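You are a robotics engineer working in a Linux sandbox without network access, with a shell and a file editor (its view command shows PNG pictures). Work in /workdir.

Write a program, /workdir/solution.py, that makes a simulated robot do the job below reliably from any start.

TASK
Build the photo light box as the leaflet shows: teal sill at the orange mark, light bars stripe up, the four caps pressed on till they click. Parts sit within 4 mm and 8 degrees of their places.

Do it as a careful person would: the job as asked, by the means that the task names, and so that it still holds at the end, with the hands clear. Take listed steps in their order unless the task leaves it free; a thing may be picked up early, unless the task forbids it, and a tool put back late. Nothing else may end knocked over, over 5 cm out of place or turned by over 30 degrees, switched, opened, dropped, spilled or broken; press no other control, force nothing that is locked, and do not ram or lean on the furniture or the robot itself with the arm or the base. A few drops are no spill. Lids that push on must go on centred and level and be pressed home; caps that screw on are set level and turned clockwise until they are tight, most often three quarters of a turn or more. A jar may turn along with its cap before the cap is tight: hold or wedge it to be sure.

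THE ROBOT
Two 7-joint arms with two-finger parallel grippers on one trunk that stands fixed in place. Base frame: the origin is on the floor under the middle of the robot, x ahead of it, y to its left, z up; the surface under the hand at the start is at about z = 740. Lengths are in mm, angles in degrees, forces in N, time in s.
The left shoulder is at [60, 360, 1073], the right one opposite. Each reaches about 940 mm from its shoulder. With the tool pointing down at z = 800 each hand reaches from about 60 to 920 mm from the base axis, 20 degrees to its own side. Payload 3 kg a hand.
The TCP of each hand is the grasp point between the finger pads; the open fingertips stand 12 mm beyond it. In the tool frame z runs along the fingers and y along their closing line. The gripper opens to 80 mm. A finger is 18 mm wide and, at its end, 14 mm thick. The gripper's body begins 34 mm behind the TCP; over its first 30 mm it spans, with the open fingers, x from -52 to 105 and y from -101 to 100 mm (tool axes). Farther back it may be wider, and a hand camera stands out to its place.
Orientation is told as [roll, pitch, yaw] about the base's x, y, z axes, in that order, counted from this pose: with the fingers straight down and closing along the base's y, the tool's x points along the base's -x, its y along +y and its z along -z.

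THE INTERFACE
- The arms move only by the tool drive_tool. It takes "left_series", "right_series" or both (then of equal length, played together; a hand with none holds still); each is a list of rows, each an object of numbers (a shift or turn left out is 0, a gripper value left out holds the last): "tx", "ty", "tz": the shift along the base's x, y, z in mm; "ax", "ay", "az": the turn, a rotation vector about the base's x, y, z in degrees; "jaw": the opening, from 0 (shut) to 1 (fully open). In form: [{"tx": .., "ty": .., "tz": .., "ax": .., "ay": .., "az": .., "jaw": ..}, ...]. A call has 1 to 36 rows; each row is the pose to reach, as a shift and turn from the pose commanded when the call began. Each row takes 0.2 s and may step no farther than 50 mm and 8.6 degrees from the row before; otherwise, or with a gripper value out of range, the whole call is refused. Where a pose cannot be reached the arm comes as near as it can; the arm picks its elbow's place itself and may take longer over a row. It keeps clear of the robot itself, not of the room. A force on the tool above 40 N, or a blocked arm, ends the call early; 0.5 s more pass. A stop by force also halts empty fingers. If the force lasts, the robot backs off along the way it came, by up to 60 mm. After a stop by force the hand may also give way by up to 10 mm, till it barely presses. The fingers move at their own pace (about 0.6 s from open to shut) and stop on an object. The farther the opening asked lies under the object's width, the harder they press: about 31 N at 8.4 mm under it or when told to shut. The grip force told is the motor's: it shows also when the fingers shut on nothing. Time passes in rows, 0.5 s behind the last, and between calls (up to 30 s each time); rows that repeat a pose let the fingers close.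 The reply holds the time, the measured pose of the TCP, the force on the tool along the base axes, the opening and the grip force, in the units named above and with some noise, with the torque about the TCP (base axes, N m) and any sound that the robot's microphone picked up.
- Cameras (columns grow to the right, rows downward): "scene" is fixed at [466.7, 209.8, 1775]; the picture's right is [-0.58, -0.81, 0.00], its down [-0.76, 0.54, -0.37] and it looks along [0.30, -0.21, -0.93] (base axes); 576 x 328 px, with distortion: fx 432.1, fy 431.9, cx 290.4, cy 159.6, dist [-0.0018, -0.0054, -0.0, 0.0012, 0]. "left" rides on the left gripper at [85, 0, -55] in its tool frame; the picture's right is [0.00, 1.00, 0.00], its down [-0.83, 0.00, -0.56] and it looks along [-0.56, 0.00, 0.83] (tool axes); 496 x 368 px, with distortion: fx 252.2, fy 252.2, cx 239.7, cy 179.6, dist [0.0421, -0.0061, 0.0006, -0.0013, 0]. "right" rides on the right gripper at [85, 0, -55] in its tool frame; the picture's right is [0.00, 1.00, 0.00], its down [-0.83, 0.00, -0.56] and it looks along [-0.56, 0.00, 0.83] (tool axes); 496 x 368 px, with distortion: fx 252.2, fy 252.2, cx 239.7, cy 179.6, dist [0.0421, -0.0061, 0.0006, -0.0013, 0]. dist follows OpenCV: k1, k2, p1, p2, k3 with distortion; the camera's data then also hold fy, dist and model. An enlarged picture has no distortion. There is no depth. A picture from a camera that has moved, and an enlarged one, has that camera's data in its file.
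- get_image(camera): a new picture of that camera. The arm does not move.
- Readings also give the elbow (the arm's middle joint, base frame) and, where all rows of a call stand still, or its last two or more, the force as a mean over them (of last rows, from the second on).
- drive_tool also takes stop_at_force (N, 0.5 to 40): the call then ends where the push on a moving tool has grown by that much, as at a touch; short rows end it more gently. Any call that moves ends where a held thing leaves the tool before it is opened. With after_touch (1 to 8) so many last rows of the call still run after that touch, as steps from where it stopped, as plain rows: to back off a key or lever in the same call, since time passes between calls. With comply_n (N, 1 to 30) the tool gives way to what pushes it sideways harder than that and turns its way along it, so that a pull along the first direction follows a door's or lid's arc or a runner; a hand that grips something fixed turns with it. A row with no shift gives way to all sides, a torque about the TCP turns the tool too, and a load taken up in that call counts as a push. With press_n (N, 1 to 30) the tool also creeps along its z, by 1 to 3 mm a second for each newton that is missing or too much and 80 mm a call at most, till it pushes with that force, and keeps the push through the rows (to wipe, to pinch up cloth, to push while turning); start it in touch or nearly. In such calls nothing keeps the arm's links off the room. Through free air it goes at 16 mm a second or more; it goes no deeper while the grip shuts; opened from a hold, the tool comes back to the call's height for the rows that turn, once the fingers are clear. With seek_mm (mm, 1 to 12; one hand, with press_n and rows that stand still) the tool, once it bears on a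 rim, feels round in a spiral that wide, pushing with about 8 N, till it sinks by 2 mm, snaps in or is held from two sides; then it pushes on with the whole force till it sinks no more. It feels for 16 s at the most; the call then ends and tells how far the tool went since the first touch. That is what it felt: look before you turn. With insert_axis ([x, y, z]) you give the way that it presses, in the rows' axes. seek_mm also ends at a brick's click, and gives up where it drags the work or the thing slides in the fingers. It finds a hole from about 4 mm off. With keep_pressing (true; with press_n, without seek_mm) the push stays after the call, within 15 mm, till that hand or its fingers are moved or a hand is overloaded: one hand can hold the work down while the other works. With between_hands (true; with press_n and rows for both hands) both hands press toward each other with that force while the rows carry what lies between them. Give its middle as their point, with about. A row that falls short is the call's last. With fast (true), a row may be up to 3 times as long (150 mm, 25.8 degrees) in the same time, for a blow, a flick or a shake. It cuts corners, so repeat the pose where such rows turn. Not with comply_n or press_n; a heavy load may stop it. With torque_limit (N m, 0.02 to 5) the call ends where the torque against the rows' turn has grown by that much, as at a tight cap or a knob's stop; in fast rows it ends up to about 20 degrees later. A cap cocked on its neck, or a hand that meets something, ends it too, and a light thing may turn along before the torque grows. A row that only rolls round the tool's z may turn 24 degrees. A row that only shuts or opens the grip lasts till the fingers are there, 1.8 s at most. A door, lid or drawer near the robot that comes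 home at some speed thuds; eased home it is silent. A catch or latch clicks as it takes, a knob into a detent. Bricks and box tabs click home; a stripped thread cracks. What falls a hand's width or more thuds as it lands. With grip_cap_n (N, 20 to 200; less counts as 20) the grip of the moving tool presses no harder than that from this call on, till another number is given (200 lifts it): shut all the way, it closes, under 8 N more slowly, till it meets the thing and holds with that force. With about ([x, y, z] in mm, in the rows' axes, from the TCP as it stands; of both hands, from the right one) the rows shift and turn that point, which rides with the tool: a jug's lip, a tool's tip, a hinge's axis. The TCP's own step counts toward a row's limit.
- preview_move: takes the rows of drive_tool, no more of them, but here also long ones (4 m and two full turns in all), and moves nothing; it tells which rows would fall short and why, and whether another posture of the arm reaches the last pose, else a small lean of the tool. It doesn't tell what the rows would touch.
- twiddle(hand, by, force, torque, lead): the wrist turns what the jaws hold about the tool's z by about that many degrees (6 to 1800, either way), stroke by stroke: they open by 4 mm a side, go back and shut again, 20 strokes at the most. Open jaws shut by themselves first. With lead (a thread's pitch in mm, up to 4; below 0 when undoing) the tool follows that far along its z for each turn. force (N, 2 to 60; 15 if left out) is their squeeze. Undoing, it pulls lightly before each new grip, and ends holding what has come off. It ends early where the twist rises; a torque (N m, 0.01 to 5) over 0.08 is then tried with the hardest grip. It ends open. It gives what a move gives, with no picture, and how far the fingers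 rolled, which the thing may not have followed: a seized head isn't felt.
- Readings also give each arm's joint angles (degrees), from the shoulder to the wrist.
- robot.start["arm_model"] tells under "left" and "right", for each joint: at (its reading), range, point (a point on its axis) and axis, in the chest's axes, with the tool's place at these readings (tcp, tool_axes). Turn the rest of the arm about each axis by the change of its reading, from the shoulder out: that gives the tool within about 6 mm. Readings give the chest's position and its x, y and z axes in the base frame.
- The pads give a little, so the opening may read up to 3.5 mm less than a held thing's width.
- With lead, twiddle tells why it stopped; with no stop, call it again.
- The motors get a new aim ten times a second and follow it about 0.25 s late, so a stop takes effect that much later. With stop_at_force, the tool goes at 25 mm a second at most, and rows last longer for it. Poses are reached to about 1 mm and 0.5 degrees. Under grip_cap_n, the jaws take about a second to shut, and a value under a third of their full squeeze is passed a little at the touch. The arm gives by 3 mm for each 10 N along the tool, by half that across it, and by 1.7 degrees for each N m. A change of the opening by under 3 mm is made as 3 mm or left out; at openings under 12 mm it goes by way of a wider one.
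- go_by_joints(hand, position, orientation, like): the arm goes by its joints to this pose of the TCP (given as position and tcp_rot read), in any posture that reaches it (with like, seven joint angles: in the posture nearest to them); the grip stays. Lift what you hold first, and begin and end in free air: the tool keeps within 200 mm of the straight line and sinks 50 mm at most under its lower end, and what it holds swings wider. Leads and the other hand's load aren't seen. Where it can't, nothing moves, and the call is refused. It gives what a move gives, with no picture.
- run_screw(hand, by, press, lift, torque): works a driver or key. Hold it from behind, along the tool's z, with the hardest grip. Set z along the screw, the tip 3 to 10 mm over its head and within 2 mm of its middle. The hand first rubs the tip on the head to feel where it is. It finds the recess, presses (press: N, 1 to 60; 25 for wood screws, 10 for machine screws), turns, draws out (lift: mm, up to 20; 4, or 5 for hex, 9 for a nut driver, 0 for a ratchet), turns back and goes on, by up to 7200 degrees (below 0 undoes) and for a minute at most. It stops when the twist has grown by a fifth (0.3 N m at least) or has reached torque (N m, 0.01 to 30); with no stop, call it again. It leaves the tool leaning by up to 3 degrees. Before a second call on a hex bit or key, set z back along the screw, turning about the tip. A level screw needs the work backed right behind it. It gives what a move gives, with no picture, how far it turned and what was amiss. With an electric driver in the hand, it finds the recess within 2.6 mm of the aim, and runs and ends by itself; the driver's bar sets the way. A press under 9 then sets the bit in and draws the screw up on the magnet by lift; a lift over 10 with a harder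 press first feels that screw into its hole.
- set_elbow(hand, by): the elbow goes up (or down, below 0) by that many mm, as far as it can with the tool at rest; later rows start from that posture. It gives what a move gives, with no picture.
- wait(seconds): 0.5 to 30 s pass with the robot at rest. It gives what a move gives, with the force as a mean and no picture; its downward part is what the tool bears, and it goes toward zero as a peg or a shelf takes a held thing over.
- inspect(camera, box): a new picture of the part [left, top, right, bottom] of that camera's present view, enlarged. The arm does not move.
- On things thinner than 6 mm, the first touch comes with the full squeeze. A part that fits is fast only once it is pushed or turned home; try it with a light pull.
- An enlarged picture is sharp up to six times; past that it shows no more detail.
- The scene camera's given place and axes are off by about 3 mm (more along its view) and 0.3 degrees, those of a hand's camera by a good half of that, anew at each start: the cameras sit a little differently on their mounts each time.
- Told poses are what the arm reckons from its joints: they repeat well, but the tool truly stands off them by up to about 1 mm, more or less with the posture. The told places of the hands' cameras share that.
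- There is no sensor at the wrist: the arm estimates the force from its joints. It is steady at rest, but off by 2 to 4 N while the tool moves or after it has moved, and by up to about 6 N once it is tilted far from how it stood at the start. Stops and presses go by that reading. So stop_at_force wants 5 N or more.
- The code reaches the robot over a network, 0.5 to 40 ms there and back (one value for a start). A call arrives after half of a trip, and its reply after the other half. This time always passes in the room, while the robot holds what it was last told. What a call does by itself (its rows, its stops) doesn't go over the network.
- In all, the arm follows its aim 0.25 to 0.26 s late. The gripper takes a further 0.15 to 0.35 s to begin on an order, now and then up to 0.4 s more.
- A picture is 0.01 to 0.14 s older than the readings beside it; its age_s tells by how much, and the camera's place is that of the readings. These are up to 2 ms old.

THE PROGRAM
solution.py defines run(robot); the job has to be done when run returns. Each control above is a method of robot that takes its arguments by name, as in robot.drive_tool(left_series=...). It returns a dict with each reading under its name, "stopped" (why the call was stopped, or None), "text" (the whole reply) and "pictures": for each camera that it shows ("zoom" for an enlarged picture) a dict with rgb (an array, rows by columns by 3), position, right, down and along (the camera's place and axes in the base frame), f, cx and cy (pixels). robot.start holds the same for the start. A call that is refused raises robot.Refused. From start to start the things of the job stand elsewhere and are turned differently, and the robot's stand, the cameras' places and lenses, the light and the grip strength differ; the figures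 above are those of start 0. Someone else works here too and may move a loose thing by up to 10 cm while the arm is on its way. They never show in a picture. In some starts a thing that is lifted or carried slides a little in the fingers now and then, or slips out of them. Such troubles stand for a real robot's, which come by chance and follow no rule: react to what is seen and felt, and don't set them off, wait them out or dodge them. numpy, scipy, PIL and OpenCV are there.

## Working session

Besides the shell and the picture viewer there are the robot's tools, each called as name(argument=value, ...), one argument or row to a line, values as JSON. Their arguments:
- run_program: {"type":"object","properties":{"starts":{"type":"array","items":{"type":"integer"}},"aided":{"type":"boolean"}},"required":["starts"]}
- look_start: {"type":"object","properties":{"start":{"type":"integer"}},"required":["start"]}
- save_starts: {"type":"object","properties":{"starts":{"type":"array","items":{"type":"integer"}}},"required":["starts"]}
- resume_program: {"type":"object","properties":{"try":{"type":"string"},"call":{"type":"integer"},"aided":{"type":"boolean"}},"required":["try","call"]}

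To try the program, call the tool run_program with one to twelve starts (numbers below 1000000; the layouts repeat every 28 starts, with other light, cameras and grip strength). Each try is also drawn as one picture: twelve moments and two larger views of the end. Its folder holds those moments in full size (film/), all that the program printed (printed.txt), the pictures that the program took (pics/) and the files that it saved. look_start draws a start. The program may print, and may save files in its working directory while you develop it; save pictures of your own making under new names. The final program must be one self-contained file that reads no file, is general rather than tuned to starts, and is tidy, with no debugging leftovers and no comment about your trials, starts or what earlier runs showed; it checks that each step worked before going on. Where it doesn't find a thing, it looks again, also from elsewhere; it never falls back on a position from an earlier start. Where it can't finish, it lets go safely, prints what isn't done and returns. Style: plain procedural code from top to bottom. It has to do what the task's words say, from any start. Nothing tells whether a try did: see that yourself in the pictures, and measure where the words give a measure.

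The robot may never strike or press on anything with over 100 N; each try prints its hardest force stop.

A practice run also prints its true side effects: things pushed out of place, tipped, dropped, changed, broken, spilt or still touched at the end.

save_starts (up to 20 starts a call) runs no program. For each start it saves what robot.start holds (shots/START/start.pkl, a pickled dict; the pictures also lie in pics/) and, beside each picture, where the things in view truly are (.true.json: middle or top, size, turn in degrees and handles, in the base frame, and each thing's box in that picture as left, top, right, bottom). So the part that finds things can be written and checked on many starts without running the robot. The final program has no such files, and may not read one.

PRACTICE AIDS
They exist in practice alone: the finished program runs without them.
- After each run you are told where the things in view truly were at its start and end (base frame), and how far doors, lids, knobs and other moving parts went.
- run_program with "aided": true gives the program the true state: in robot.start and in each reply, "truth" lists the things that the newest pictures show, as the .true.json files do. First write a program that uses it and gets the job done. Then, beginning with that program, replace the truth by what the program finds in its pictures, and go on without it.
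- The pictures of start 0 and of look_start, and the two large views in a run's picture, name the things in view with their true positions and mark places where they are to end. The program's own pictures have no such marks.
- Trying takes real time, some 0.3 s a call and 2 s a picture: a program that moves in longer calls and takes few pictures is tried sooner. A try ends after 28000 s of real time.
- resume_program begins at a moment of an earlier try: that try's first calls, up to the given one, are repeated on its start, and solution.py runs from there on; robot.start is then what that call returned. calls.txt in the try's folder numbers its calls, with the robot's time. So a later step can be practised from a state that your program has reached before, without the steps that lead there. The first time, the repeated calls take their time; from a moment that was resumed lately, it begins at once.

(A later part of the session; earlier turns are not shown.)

View /workdir/m.png

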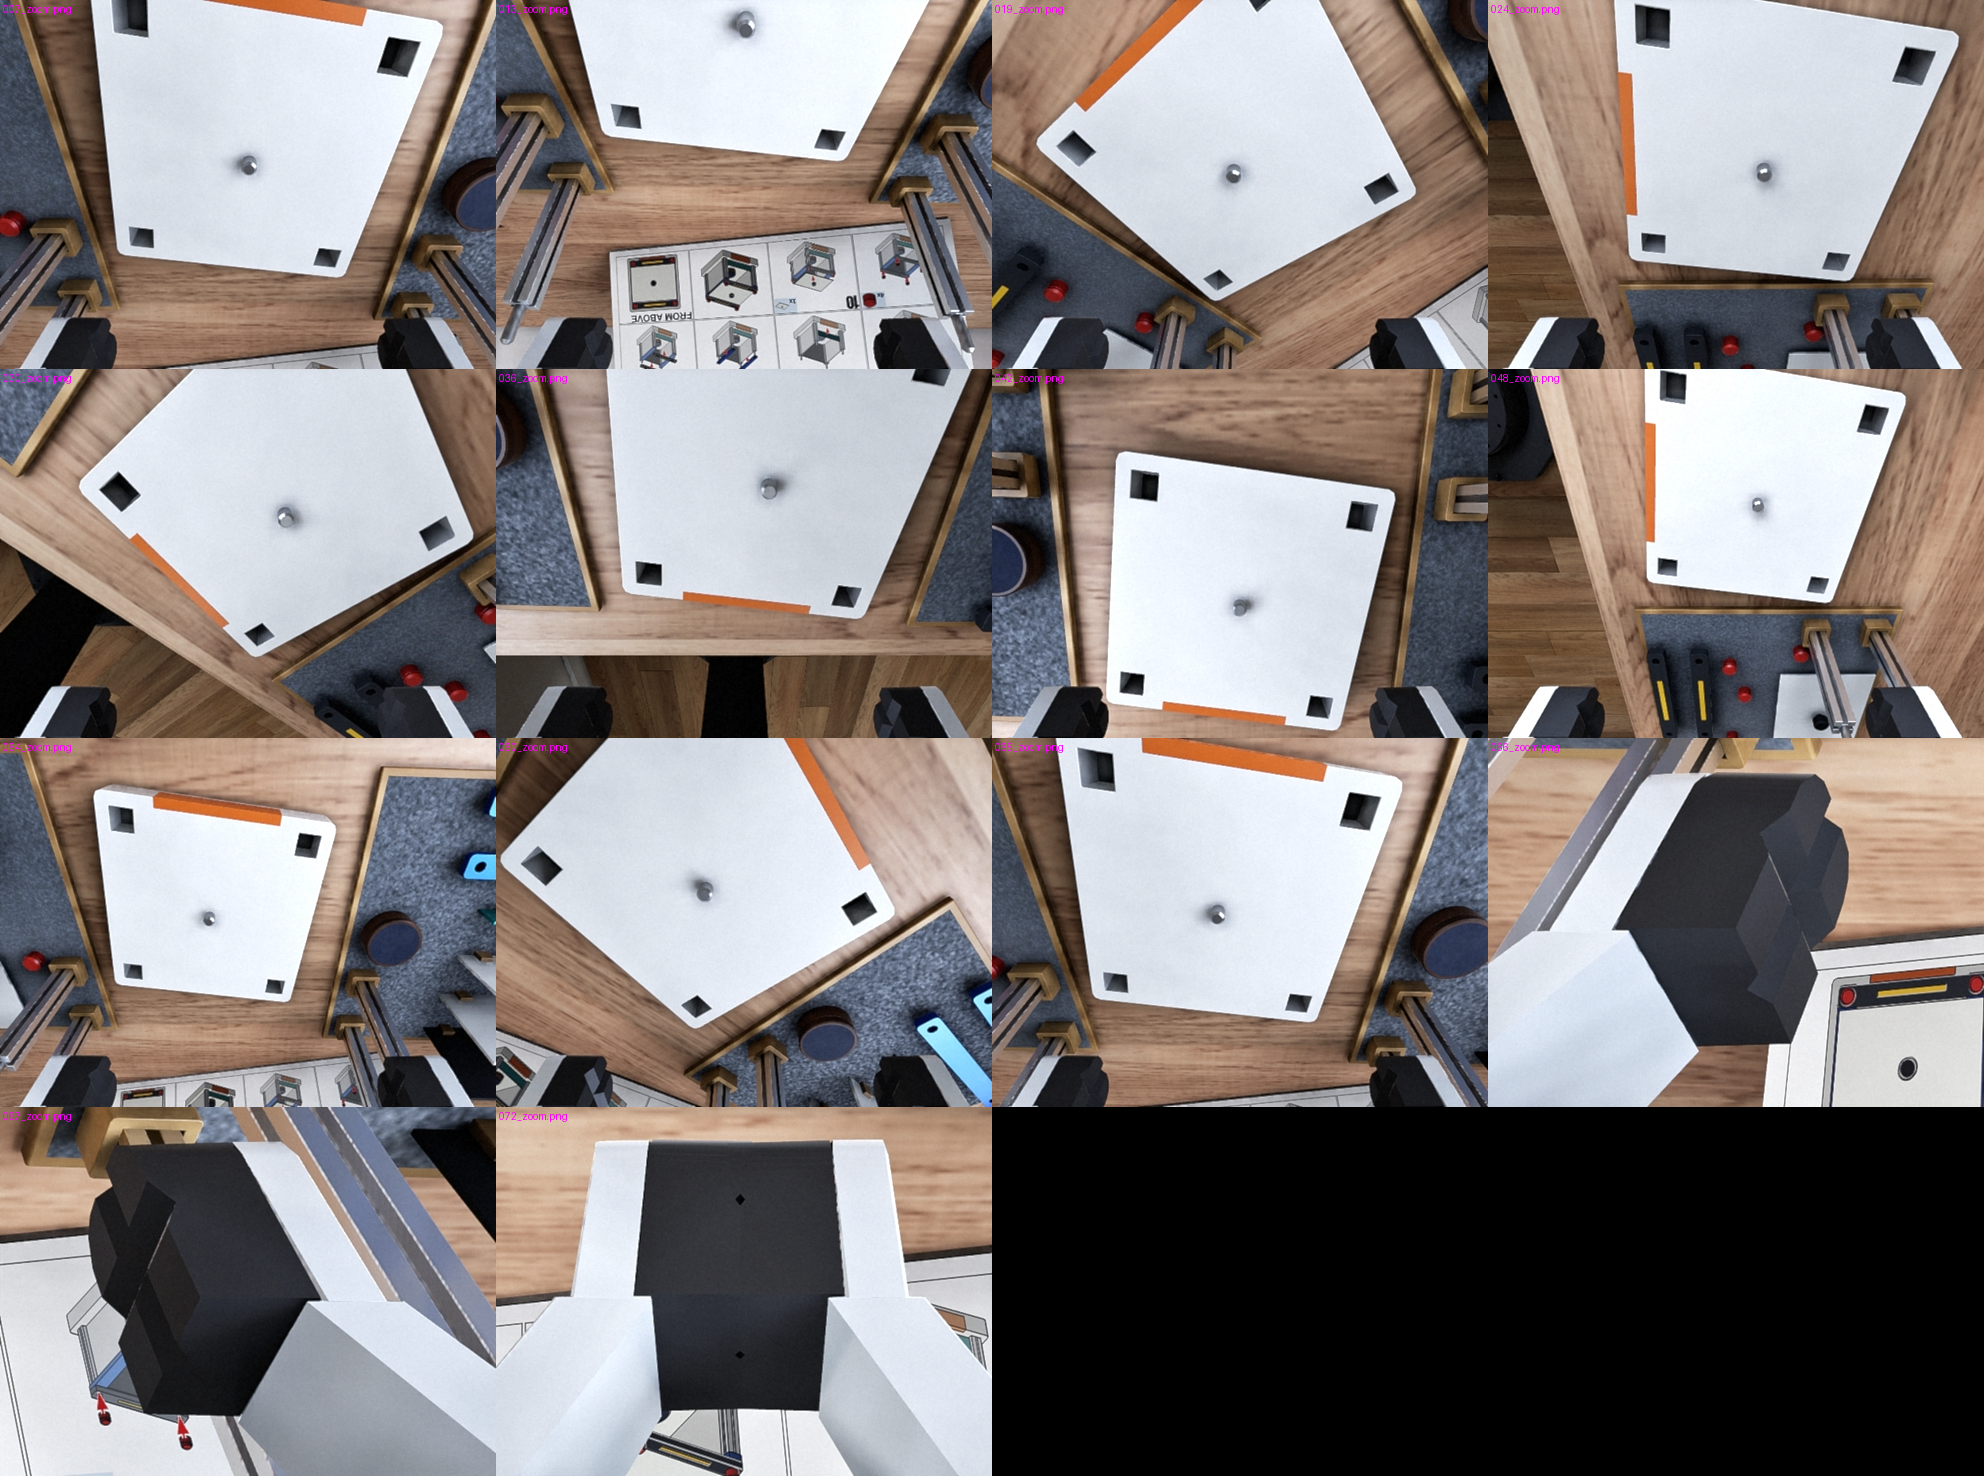

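View /workdir/m1.png

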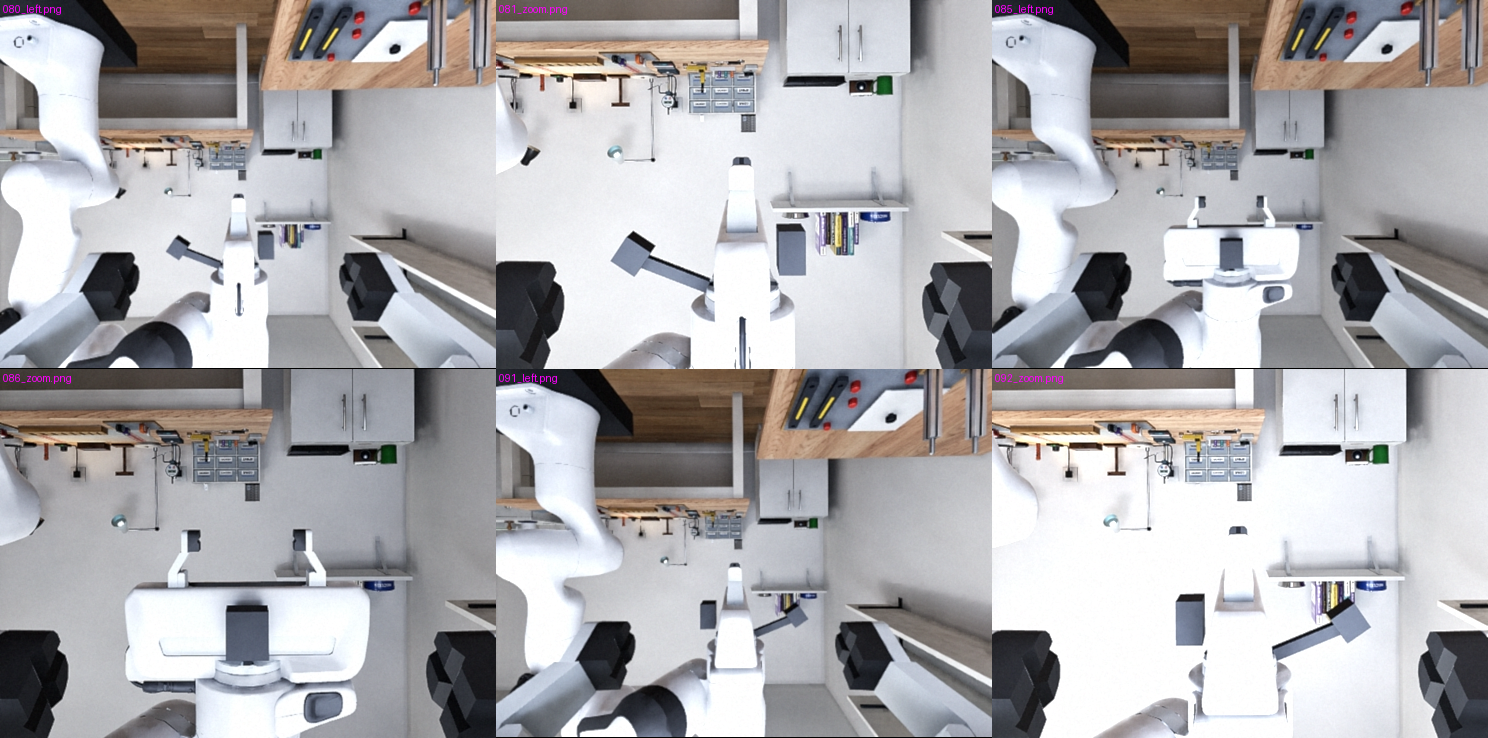

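```bash
cd /workdir; cat > dev/vis0.py <<'EOF'
import numpy as np, cv2, pickle, json
from scipy.spatial.transform import Rotation as Rot
from scipy.optimize import least_squares
np.set_printoptions(precision=2, suppress=True, linewidth=160)
R0 = np.diag([-1.0, 1.0, -1.0])
def rot(yaw=0, pitch=0, roll=0):
    return Rot.from_euler('xyz', [roll, pitch, yaw], degrees=True).as_matrix() @ R0
def rv(w): return Rot.from_rotvec(np.array(w,float), degrees=True).as_matrix()
def mkview(c):
    Rc=np.c_[c['right'],c['down'],c['along']]; U,_,Vt=np.linalg.svd(Rc)
    return dict(img=c['rgb'].astype(np.float32),C=np.array(c['position'],float),R=U@Vt,f=c['f'],cx=c['cx'],cy=c['cy'],dist=c.get('dist'))
def load(path):
    c=json.load(open(path+'.json')); c['rgb']=cv2.imread(path+'.png')[...,::-1]; return mkview(c)
def project(v,X):
    q=(np.asarray(X,float)-v['C'])@v['R']; x=q[...,0]/q[...,2]; y=q[...,1]/q[...,2]
    if v['dist'] is not None:
        k1,k2,p1,p2,k3=v['dist']; r=x*x+y*y; s=1+r*(k1+r*(k2+r*k3))
        x,y=x*s+2*p1*x*y+p2*(r+2*x*x), y*s+p1*(r+2*y*y)+2*p2*x*y
    return np.stack([x*v['f']+v['cx'],y*v['f']+v['cy']],-1)
def onplane(v,uv,z):
    uv=np.array(uv,float); d=np.stack([(uv[...,0]-v['cx'])/v['f'],(uv[...,1]-v['cy'])/v['f'],np.ones(uv.shape[:-1])],-1)@v['R'].T
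    return v['C']+d*((z-v['C'][2])/d[...,2])[...,None]
def seg(a,b,n,trim=0.12):
    a,b=np.array(a,float),np.array(b,float); t=np.linspace(trim,1-trim,n)[:,None]
    return a+(b-a)*t, np.tile((b-a)/np.linalg.norm(b-a),(n,1))
def cat(L): return np.vstack([l[0] for l in L]), np.vstack([l[1] for l in L])
def square(cx,cy,a,z,n=5):
    c=[(cx-a,cy-a,z),(cx+a,cy-a,z),(cx+a,cy+a,z),(cx-a,cy+a,z)]
    return cat([seg(c[i],c[(i+1)%4],n,0.2) for i in range(4)])
def find(v,P,T,L):
    u=project(v,P); t=project(v,P+0.1*T)-u; t/=np.linalg.norm(t,axis=1)[:,None]; n=np.c_[-t[:,1],t[:,0]]
    s=np.arange(-L-1,L+1.01,0.5); pr=0
    for k in (-1,0,1):
        q=(u[:,None]+s[None,:,None]*n[:,None]+k*t[:,None]).astype(np.float32)
        pr=pr+cv2.remap(v['img'],q[...,0],q[...,1],cv2.INTER_CUBIC)/3
    g=np.linalg.norm(pr[:,2:]-pr[:,:-2],axis=2); s=s[1:-1]
    i=np.clip(np.argmax(g,1),1,len(s)-2); r=np.arange(len(u)); a,b,c=g[r,i-1],g[r,i],g[r,i+1]
    off=s[i]+0.5*np.clip(0.5*(a-c)/np.minimum(a-2*b+c,-1e-6),-1,1)
    h,w=v['img'].shape[:2]; ok=(u[:,0]>L+2)&(u[:,0]<w-L-3)&(u[:,1]>L+2)&(u[:,1]<h-L-3)&(b>15)
    return u+off[:,None]*n,n,ok
def ortho(v,O,ex,ey,w,h,res):
    x,y=np.meshgrid((np.arange(int(w/res))+.5)*res-w/2,(np.arange(int(h/res))+.5)*res-h/2)
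    q=project(v,np.array(O)+x[...,None]*np.array(ex)+y[...,None]*np.array(ey)).astype(np.float32)
    return cv2.remap(v['img'],q[...,0],q[...,1],cv2.INTER_CUBIC)
EOF
cat > dev/t2.py <<'EOF'
import sys; sys.path.insert(0,'dev')
from vis0 import *
log=[l for l in pickle.load(open('runs/004_start0/log.pkl','rb')) if l['tag']=='base']
for mode in ('cam','tcp'):
    V=[mkview(l['cam']) for l in log]
    if mode=='tcp':
        for v,l in zip(V,log):
            a=l['read']['left_tcp_rot']; R=rot(a[2],a[1],a[0]); v['C']=np.array(l['read']['left_position'])+R@[85,0,-55]
    def model(x):
        P,T=cat([square(i*x[4],j*x[4],x[5],0) for i in(-1,1) for j in (-1,1)])
        R=rv([x[12],x[13],x[3]]); return P@R.T+x[:3],T@R.T
    def cam(v,x): return dict(v,C=v['C']+v['R']@x[6:9],R=v['R']@rv(x[9:12]))
    x=np.r_[710,-37,770,-98,75,10,np.zeros(8)]
    for L in (7,4,3,2):
        P,T=model(x); M=[find(cam(v,x),P,T,L) for v in V]
        def res(x,split=False):
            P,T=model(x); r=[((project(cam(v,x),P)-m[0])*m[1]).sum(1)[m[2]] for v,m in zip(V,M)]
            return r if split else np.concatenate(r)
        x=least_squares(res,x,loss='cauchy',f_scale=0.5).x
    print(mode,x,'rms',np.median(np.abs(res(x)))*1.48)
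    for v,m,l in zip(V,M,log):
        def r2(d):
            P,T=model(x+np.r_[d,np.zeros(10)]); return ((project(cam(v,x),P)-m[0])*m[1]).sum(1)[m[2]]
        o=least_squares(r2,np.zeros(4),loss='cauchy',f_scale=0.3)
        print('  ',l['read']['left_tcp_rot'],o.x,round(np.median(np.abs(o.fun))*1.48,2),m[2].sum())
EOF
python3 dev/t2.py
```

```text
cam [708.57 -35.95 771.62 -97.8   74.89   9.23   0.18   0.83   3.5   -0.1    0.03  -0.12  -0.2    0.16] rms 0.1984681053602538
   [0.1, 0.1, 0.0] [ 0.11  0.13 -0.08  0.01] 0.13 74
   [0.0, -20.0, 0.1] [ 0.01 -0.21 -0.17  0.06] 0.09 40
   [-0.3, -0.2, -44.8] [0.   0.06 0.15 0.02] 0.13 62
   [0.3, 0.0, -90.2] [ 0.09 -0.03  0.19 -0.01] 0.14 80
   [-0.1, 0.2, -135.2] [-0.09  0.04  0.16  0.01] 0.1 60
   [0.2, 0.1, -179.9] [ 0.24  0.23  0.28 -0.01] 0.08 46
   [-0.3, 19.9, 179.8] [0.12 0.01 0.32 0.05] 0.11 80
   [0.1, 0.1, -89.8] [-0.09 -0.08 -0.02  0.02] 0.09 76
   [0.0, -0.3, -0.2] [-0.16  0.02 -0.16 -0.01] 0.12 80
   [0.1, 0.2, 45.2] [ 0.03 -0.05 -0.15  0.01] 0.1 60
   [-0.3, -0.2, 0.1] [ 0.08 -0.   -0.29  0.01] 0.12 80
tcp [708.99 -36.01 770.12 -97.74  75.45   9.3    0.03  -0.17   3.66  -0.1    0.07  -0.17  -0.21   0.13] rms 0.22497166701071433
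   [0.1, 0.1, 0.0] [ 0.23  0.01 -0.21  0.01] 0.13 74
   [0.0, -20.0, 0.1] [ 0.09 -0.21 -0.19  0.06] 0.1 40
   [-0.3, -0.2, -44.8] [-0.07  0.22  0.26  0.01] 0.15 62
   [0.3, 0.0, -90.2] [ 0.03 -0.05  0.21 -0.01] 0.14 80
   [-0.1, 0.2, -135.2] [ 0.26 -0.    0.17  0.02] 0.11 60
   [0.2, 0.1, -179.9] [ 0.11  0.26  0.47 -0.  ] 0.11 46
   [-0.3, 19.9, 179.8] [0.11 0.02 0.41 0.05] 0.12 80
   [0.1, 0.1, -89.8] [-0.25 -0.08 -0.07  0.02] 0.09 75
   [0.0, -0.3, -0.2] [-0.   -0.02 -0.73 -0.01] 0.13 80
   [0.1, 0.2, 45.2] [ 0.18 -0.01 -0.24 -0.01] 0.08 60
   [-0.3, -0.2, 0.1] [ 0.01  0.08 -0.18  0.01] 0.1 80
```

```bash
cd /workdir; cat > dev/t3.py <<'EOF'
import sys; sys.path.insert(0,'dev')
from vis0 import *
def L(n,h='left'):
    v=load(f'runs/003_start0/pics/{n:03d}_zoom')
    if h=='left':
        v['C']=v['C']+v['R']@[0.18,0.83,3.5]; v['R']=v['R']@rv([-0.1,0.03,-0.12])
    return v
def tile(v,uv,z,yaw=0,w=30):
    O=onplane(v,uv,z); print(O)
    R=rv([0,0,yaw]); im=np.clip(ortho(v,O,R[:,1],R[:,0],w,w,w/600),0,255).astype(np.uint8).copy()
    for k in range(0,w+1):
        p=int(k*600/w); l=16 if k%5==0 else 7
        for c in (300,):
            cv2.line(im,(p,c-l//2),(p,c+l//2),(255,0,0),1); cv2.line(im,(c-l//2,p),(c+l//2,p),(255,0,0),1)
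    return im
v1,v2=L(16),L(18)
# triangulate pin top and shoulder corner
def tri(a,ua,b,ub):
    return least_squares(lambda X: np.r_[project(a,X)-ua,project(b,X)-ub],[802,126,900])
for ua,ub in [((250,226),(747-496,235)),((197,83),(683-496,80)),((307,83),(815-496,80))]:
    o=tri(v1,ua,v2,ub); print(o.x,o.fun)
T=[tile(L(41),(260,186),771.6,-7.8),tile(v2,(251,140),882,-2),tile(v2,(251,234),908,-2),tile(L(34),(261,169),765,-2),tile(L(38),(250,213),785.6,0),tile(L(23),(257,200),764,-2,40)]
cv2.imwrite('m.png',np.vstack([np.hstack(T[:3]),np.hstack(T[3:])])[...,::-1])
EOF
python3 dev/t3.py
```

```text
[798.14 127.05 912.25] [ 3.55  0.09 -2.91 -0.09]
[789.75 118.75 885.58] [ 3.35  0.06 -2.79 -0.07]
[789.38 135.93 886.27] [ 3.24  0.11 -2.7  -0.09]
[645.42  49.54 771.6 ]
[800.02 127.54 882.  ]
[800.34 127.42 908.  ]
[665.65 202.72 765.  ]
[705.46 -36.61 785.6 ]
[795.63 127.31 764.  ]
```

View /workdir/m.png

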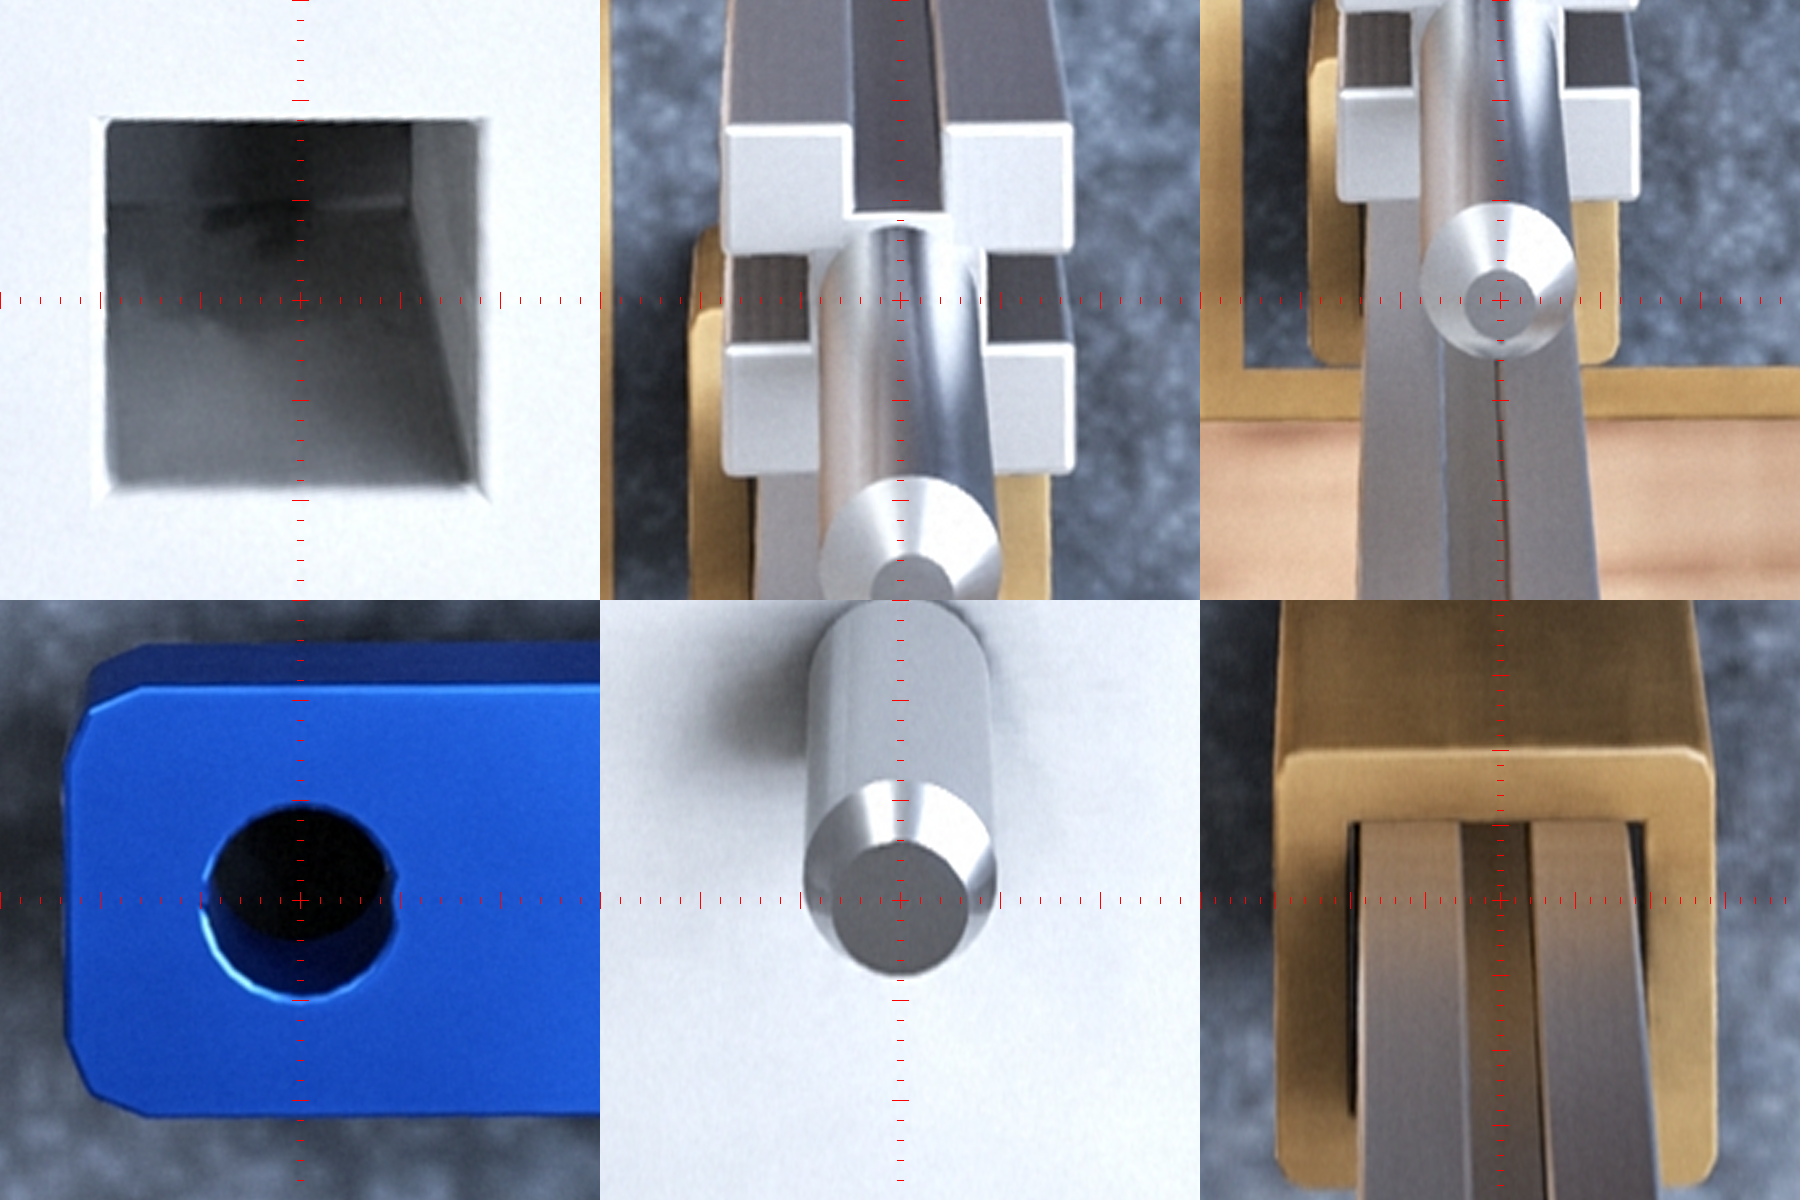

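```bash
cd /workdir; cat > dev/t4.py <<'EOF'
import sys; sys.path.insert(0,'dev')
from vis0 import *
log=[l for l in pickle.load(open('runs/004_start0/log.pkl','rb')) if l['tag'].startswith('grip')]
T=[]
for l,ax in ((log[1],0),(log[3],1),(log[0],0)):
    v=mkview(l['cam']); a=l['read']['right_tcp_rot']; R=rot(a[2],a[1],a[0]); p=np.array(l['read']['right_position'])
    w=280 if l is not log[0] else 420
    O=p-R[:,2]*(w/2-30); im=np.clip(ortho(v,O,R[:,ax],R[:,2],w,w,w/640),0,255).astype(np.uint8).copy()
    k=640/w
    for g in range(-200,201,20):
        x=int(320+g*k); cv2.line(im,(x,0),(x,639),(255,0,0) if g%100==0 else (0,200,0),1)
    for g in range(0,400,20):
        y=int(640-(30+g)*k); cv2.line(im,(0,y),(639,y),(255,0,0) if g%100==0 else (0,200,0),1)
    T.append(im)
cv2.imwrite('m.png',np.hstack(T)[...,::-1])
T=[]
for k in (0,8,14,6,5,12):
    s=pickle.load(open(f'shots/{k}/start.pkl','rb')); v=mkview(s['pictures']['scene'])
    O=[800,0,740] if k!=5 else [600,400,740]
    im=np.clip(ortho(v,O,[0,-1,0],[-1,0,0],1200,700,1.5),0,255).astype(np.uint8).copy()
    for g in range(-300,301,100): cv2.line(im,(0,int((350+g)/1.5)),(799,int((350+g)/1.5)),(0,255,0),1)
    for g in range(-500,501,100): cv2.line(im,(int((600+g)/1.5),0),(int((600+g)/1.5),466),(0,255,0),1)
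    T.append(im)
cv2.imwrite('m1.png',np.vstack([np.hstack(T[i:i+2]) for i in (0,2,4)])[...,::-1])
EOF
python3 dev/t4.py
```

```text
(no output)
```

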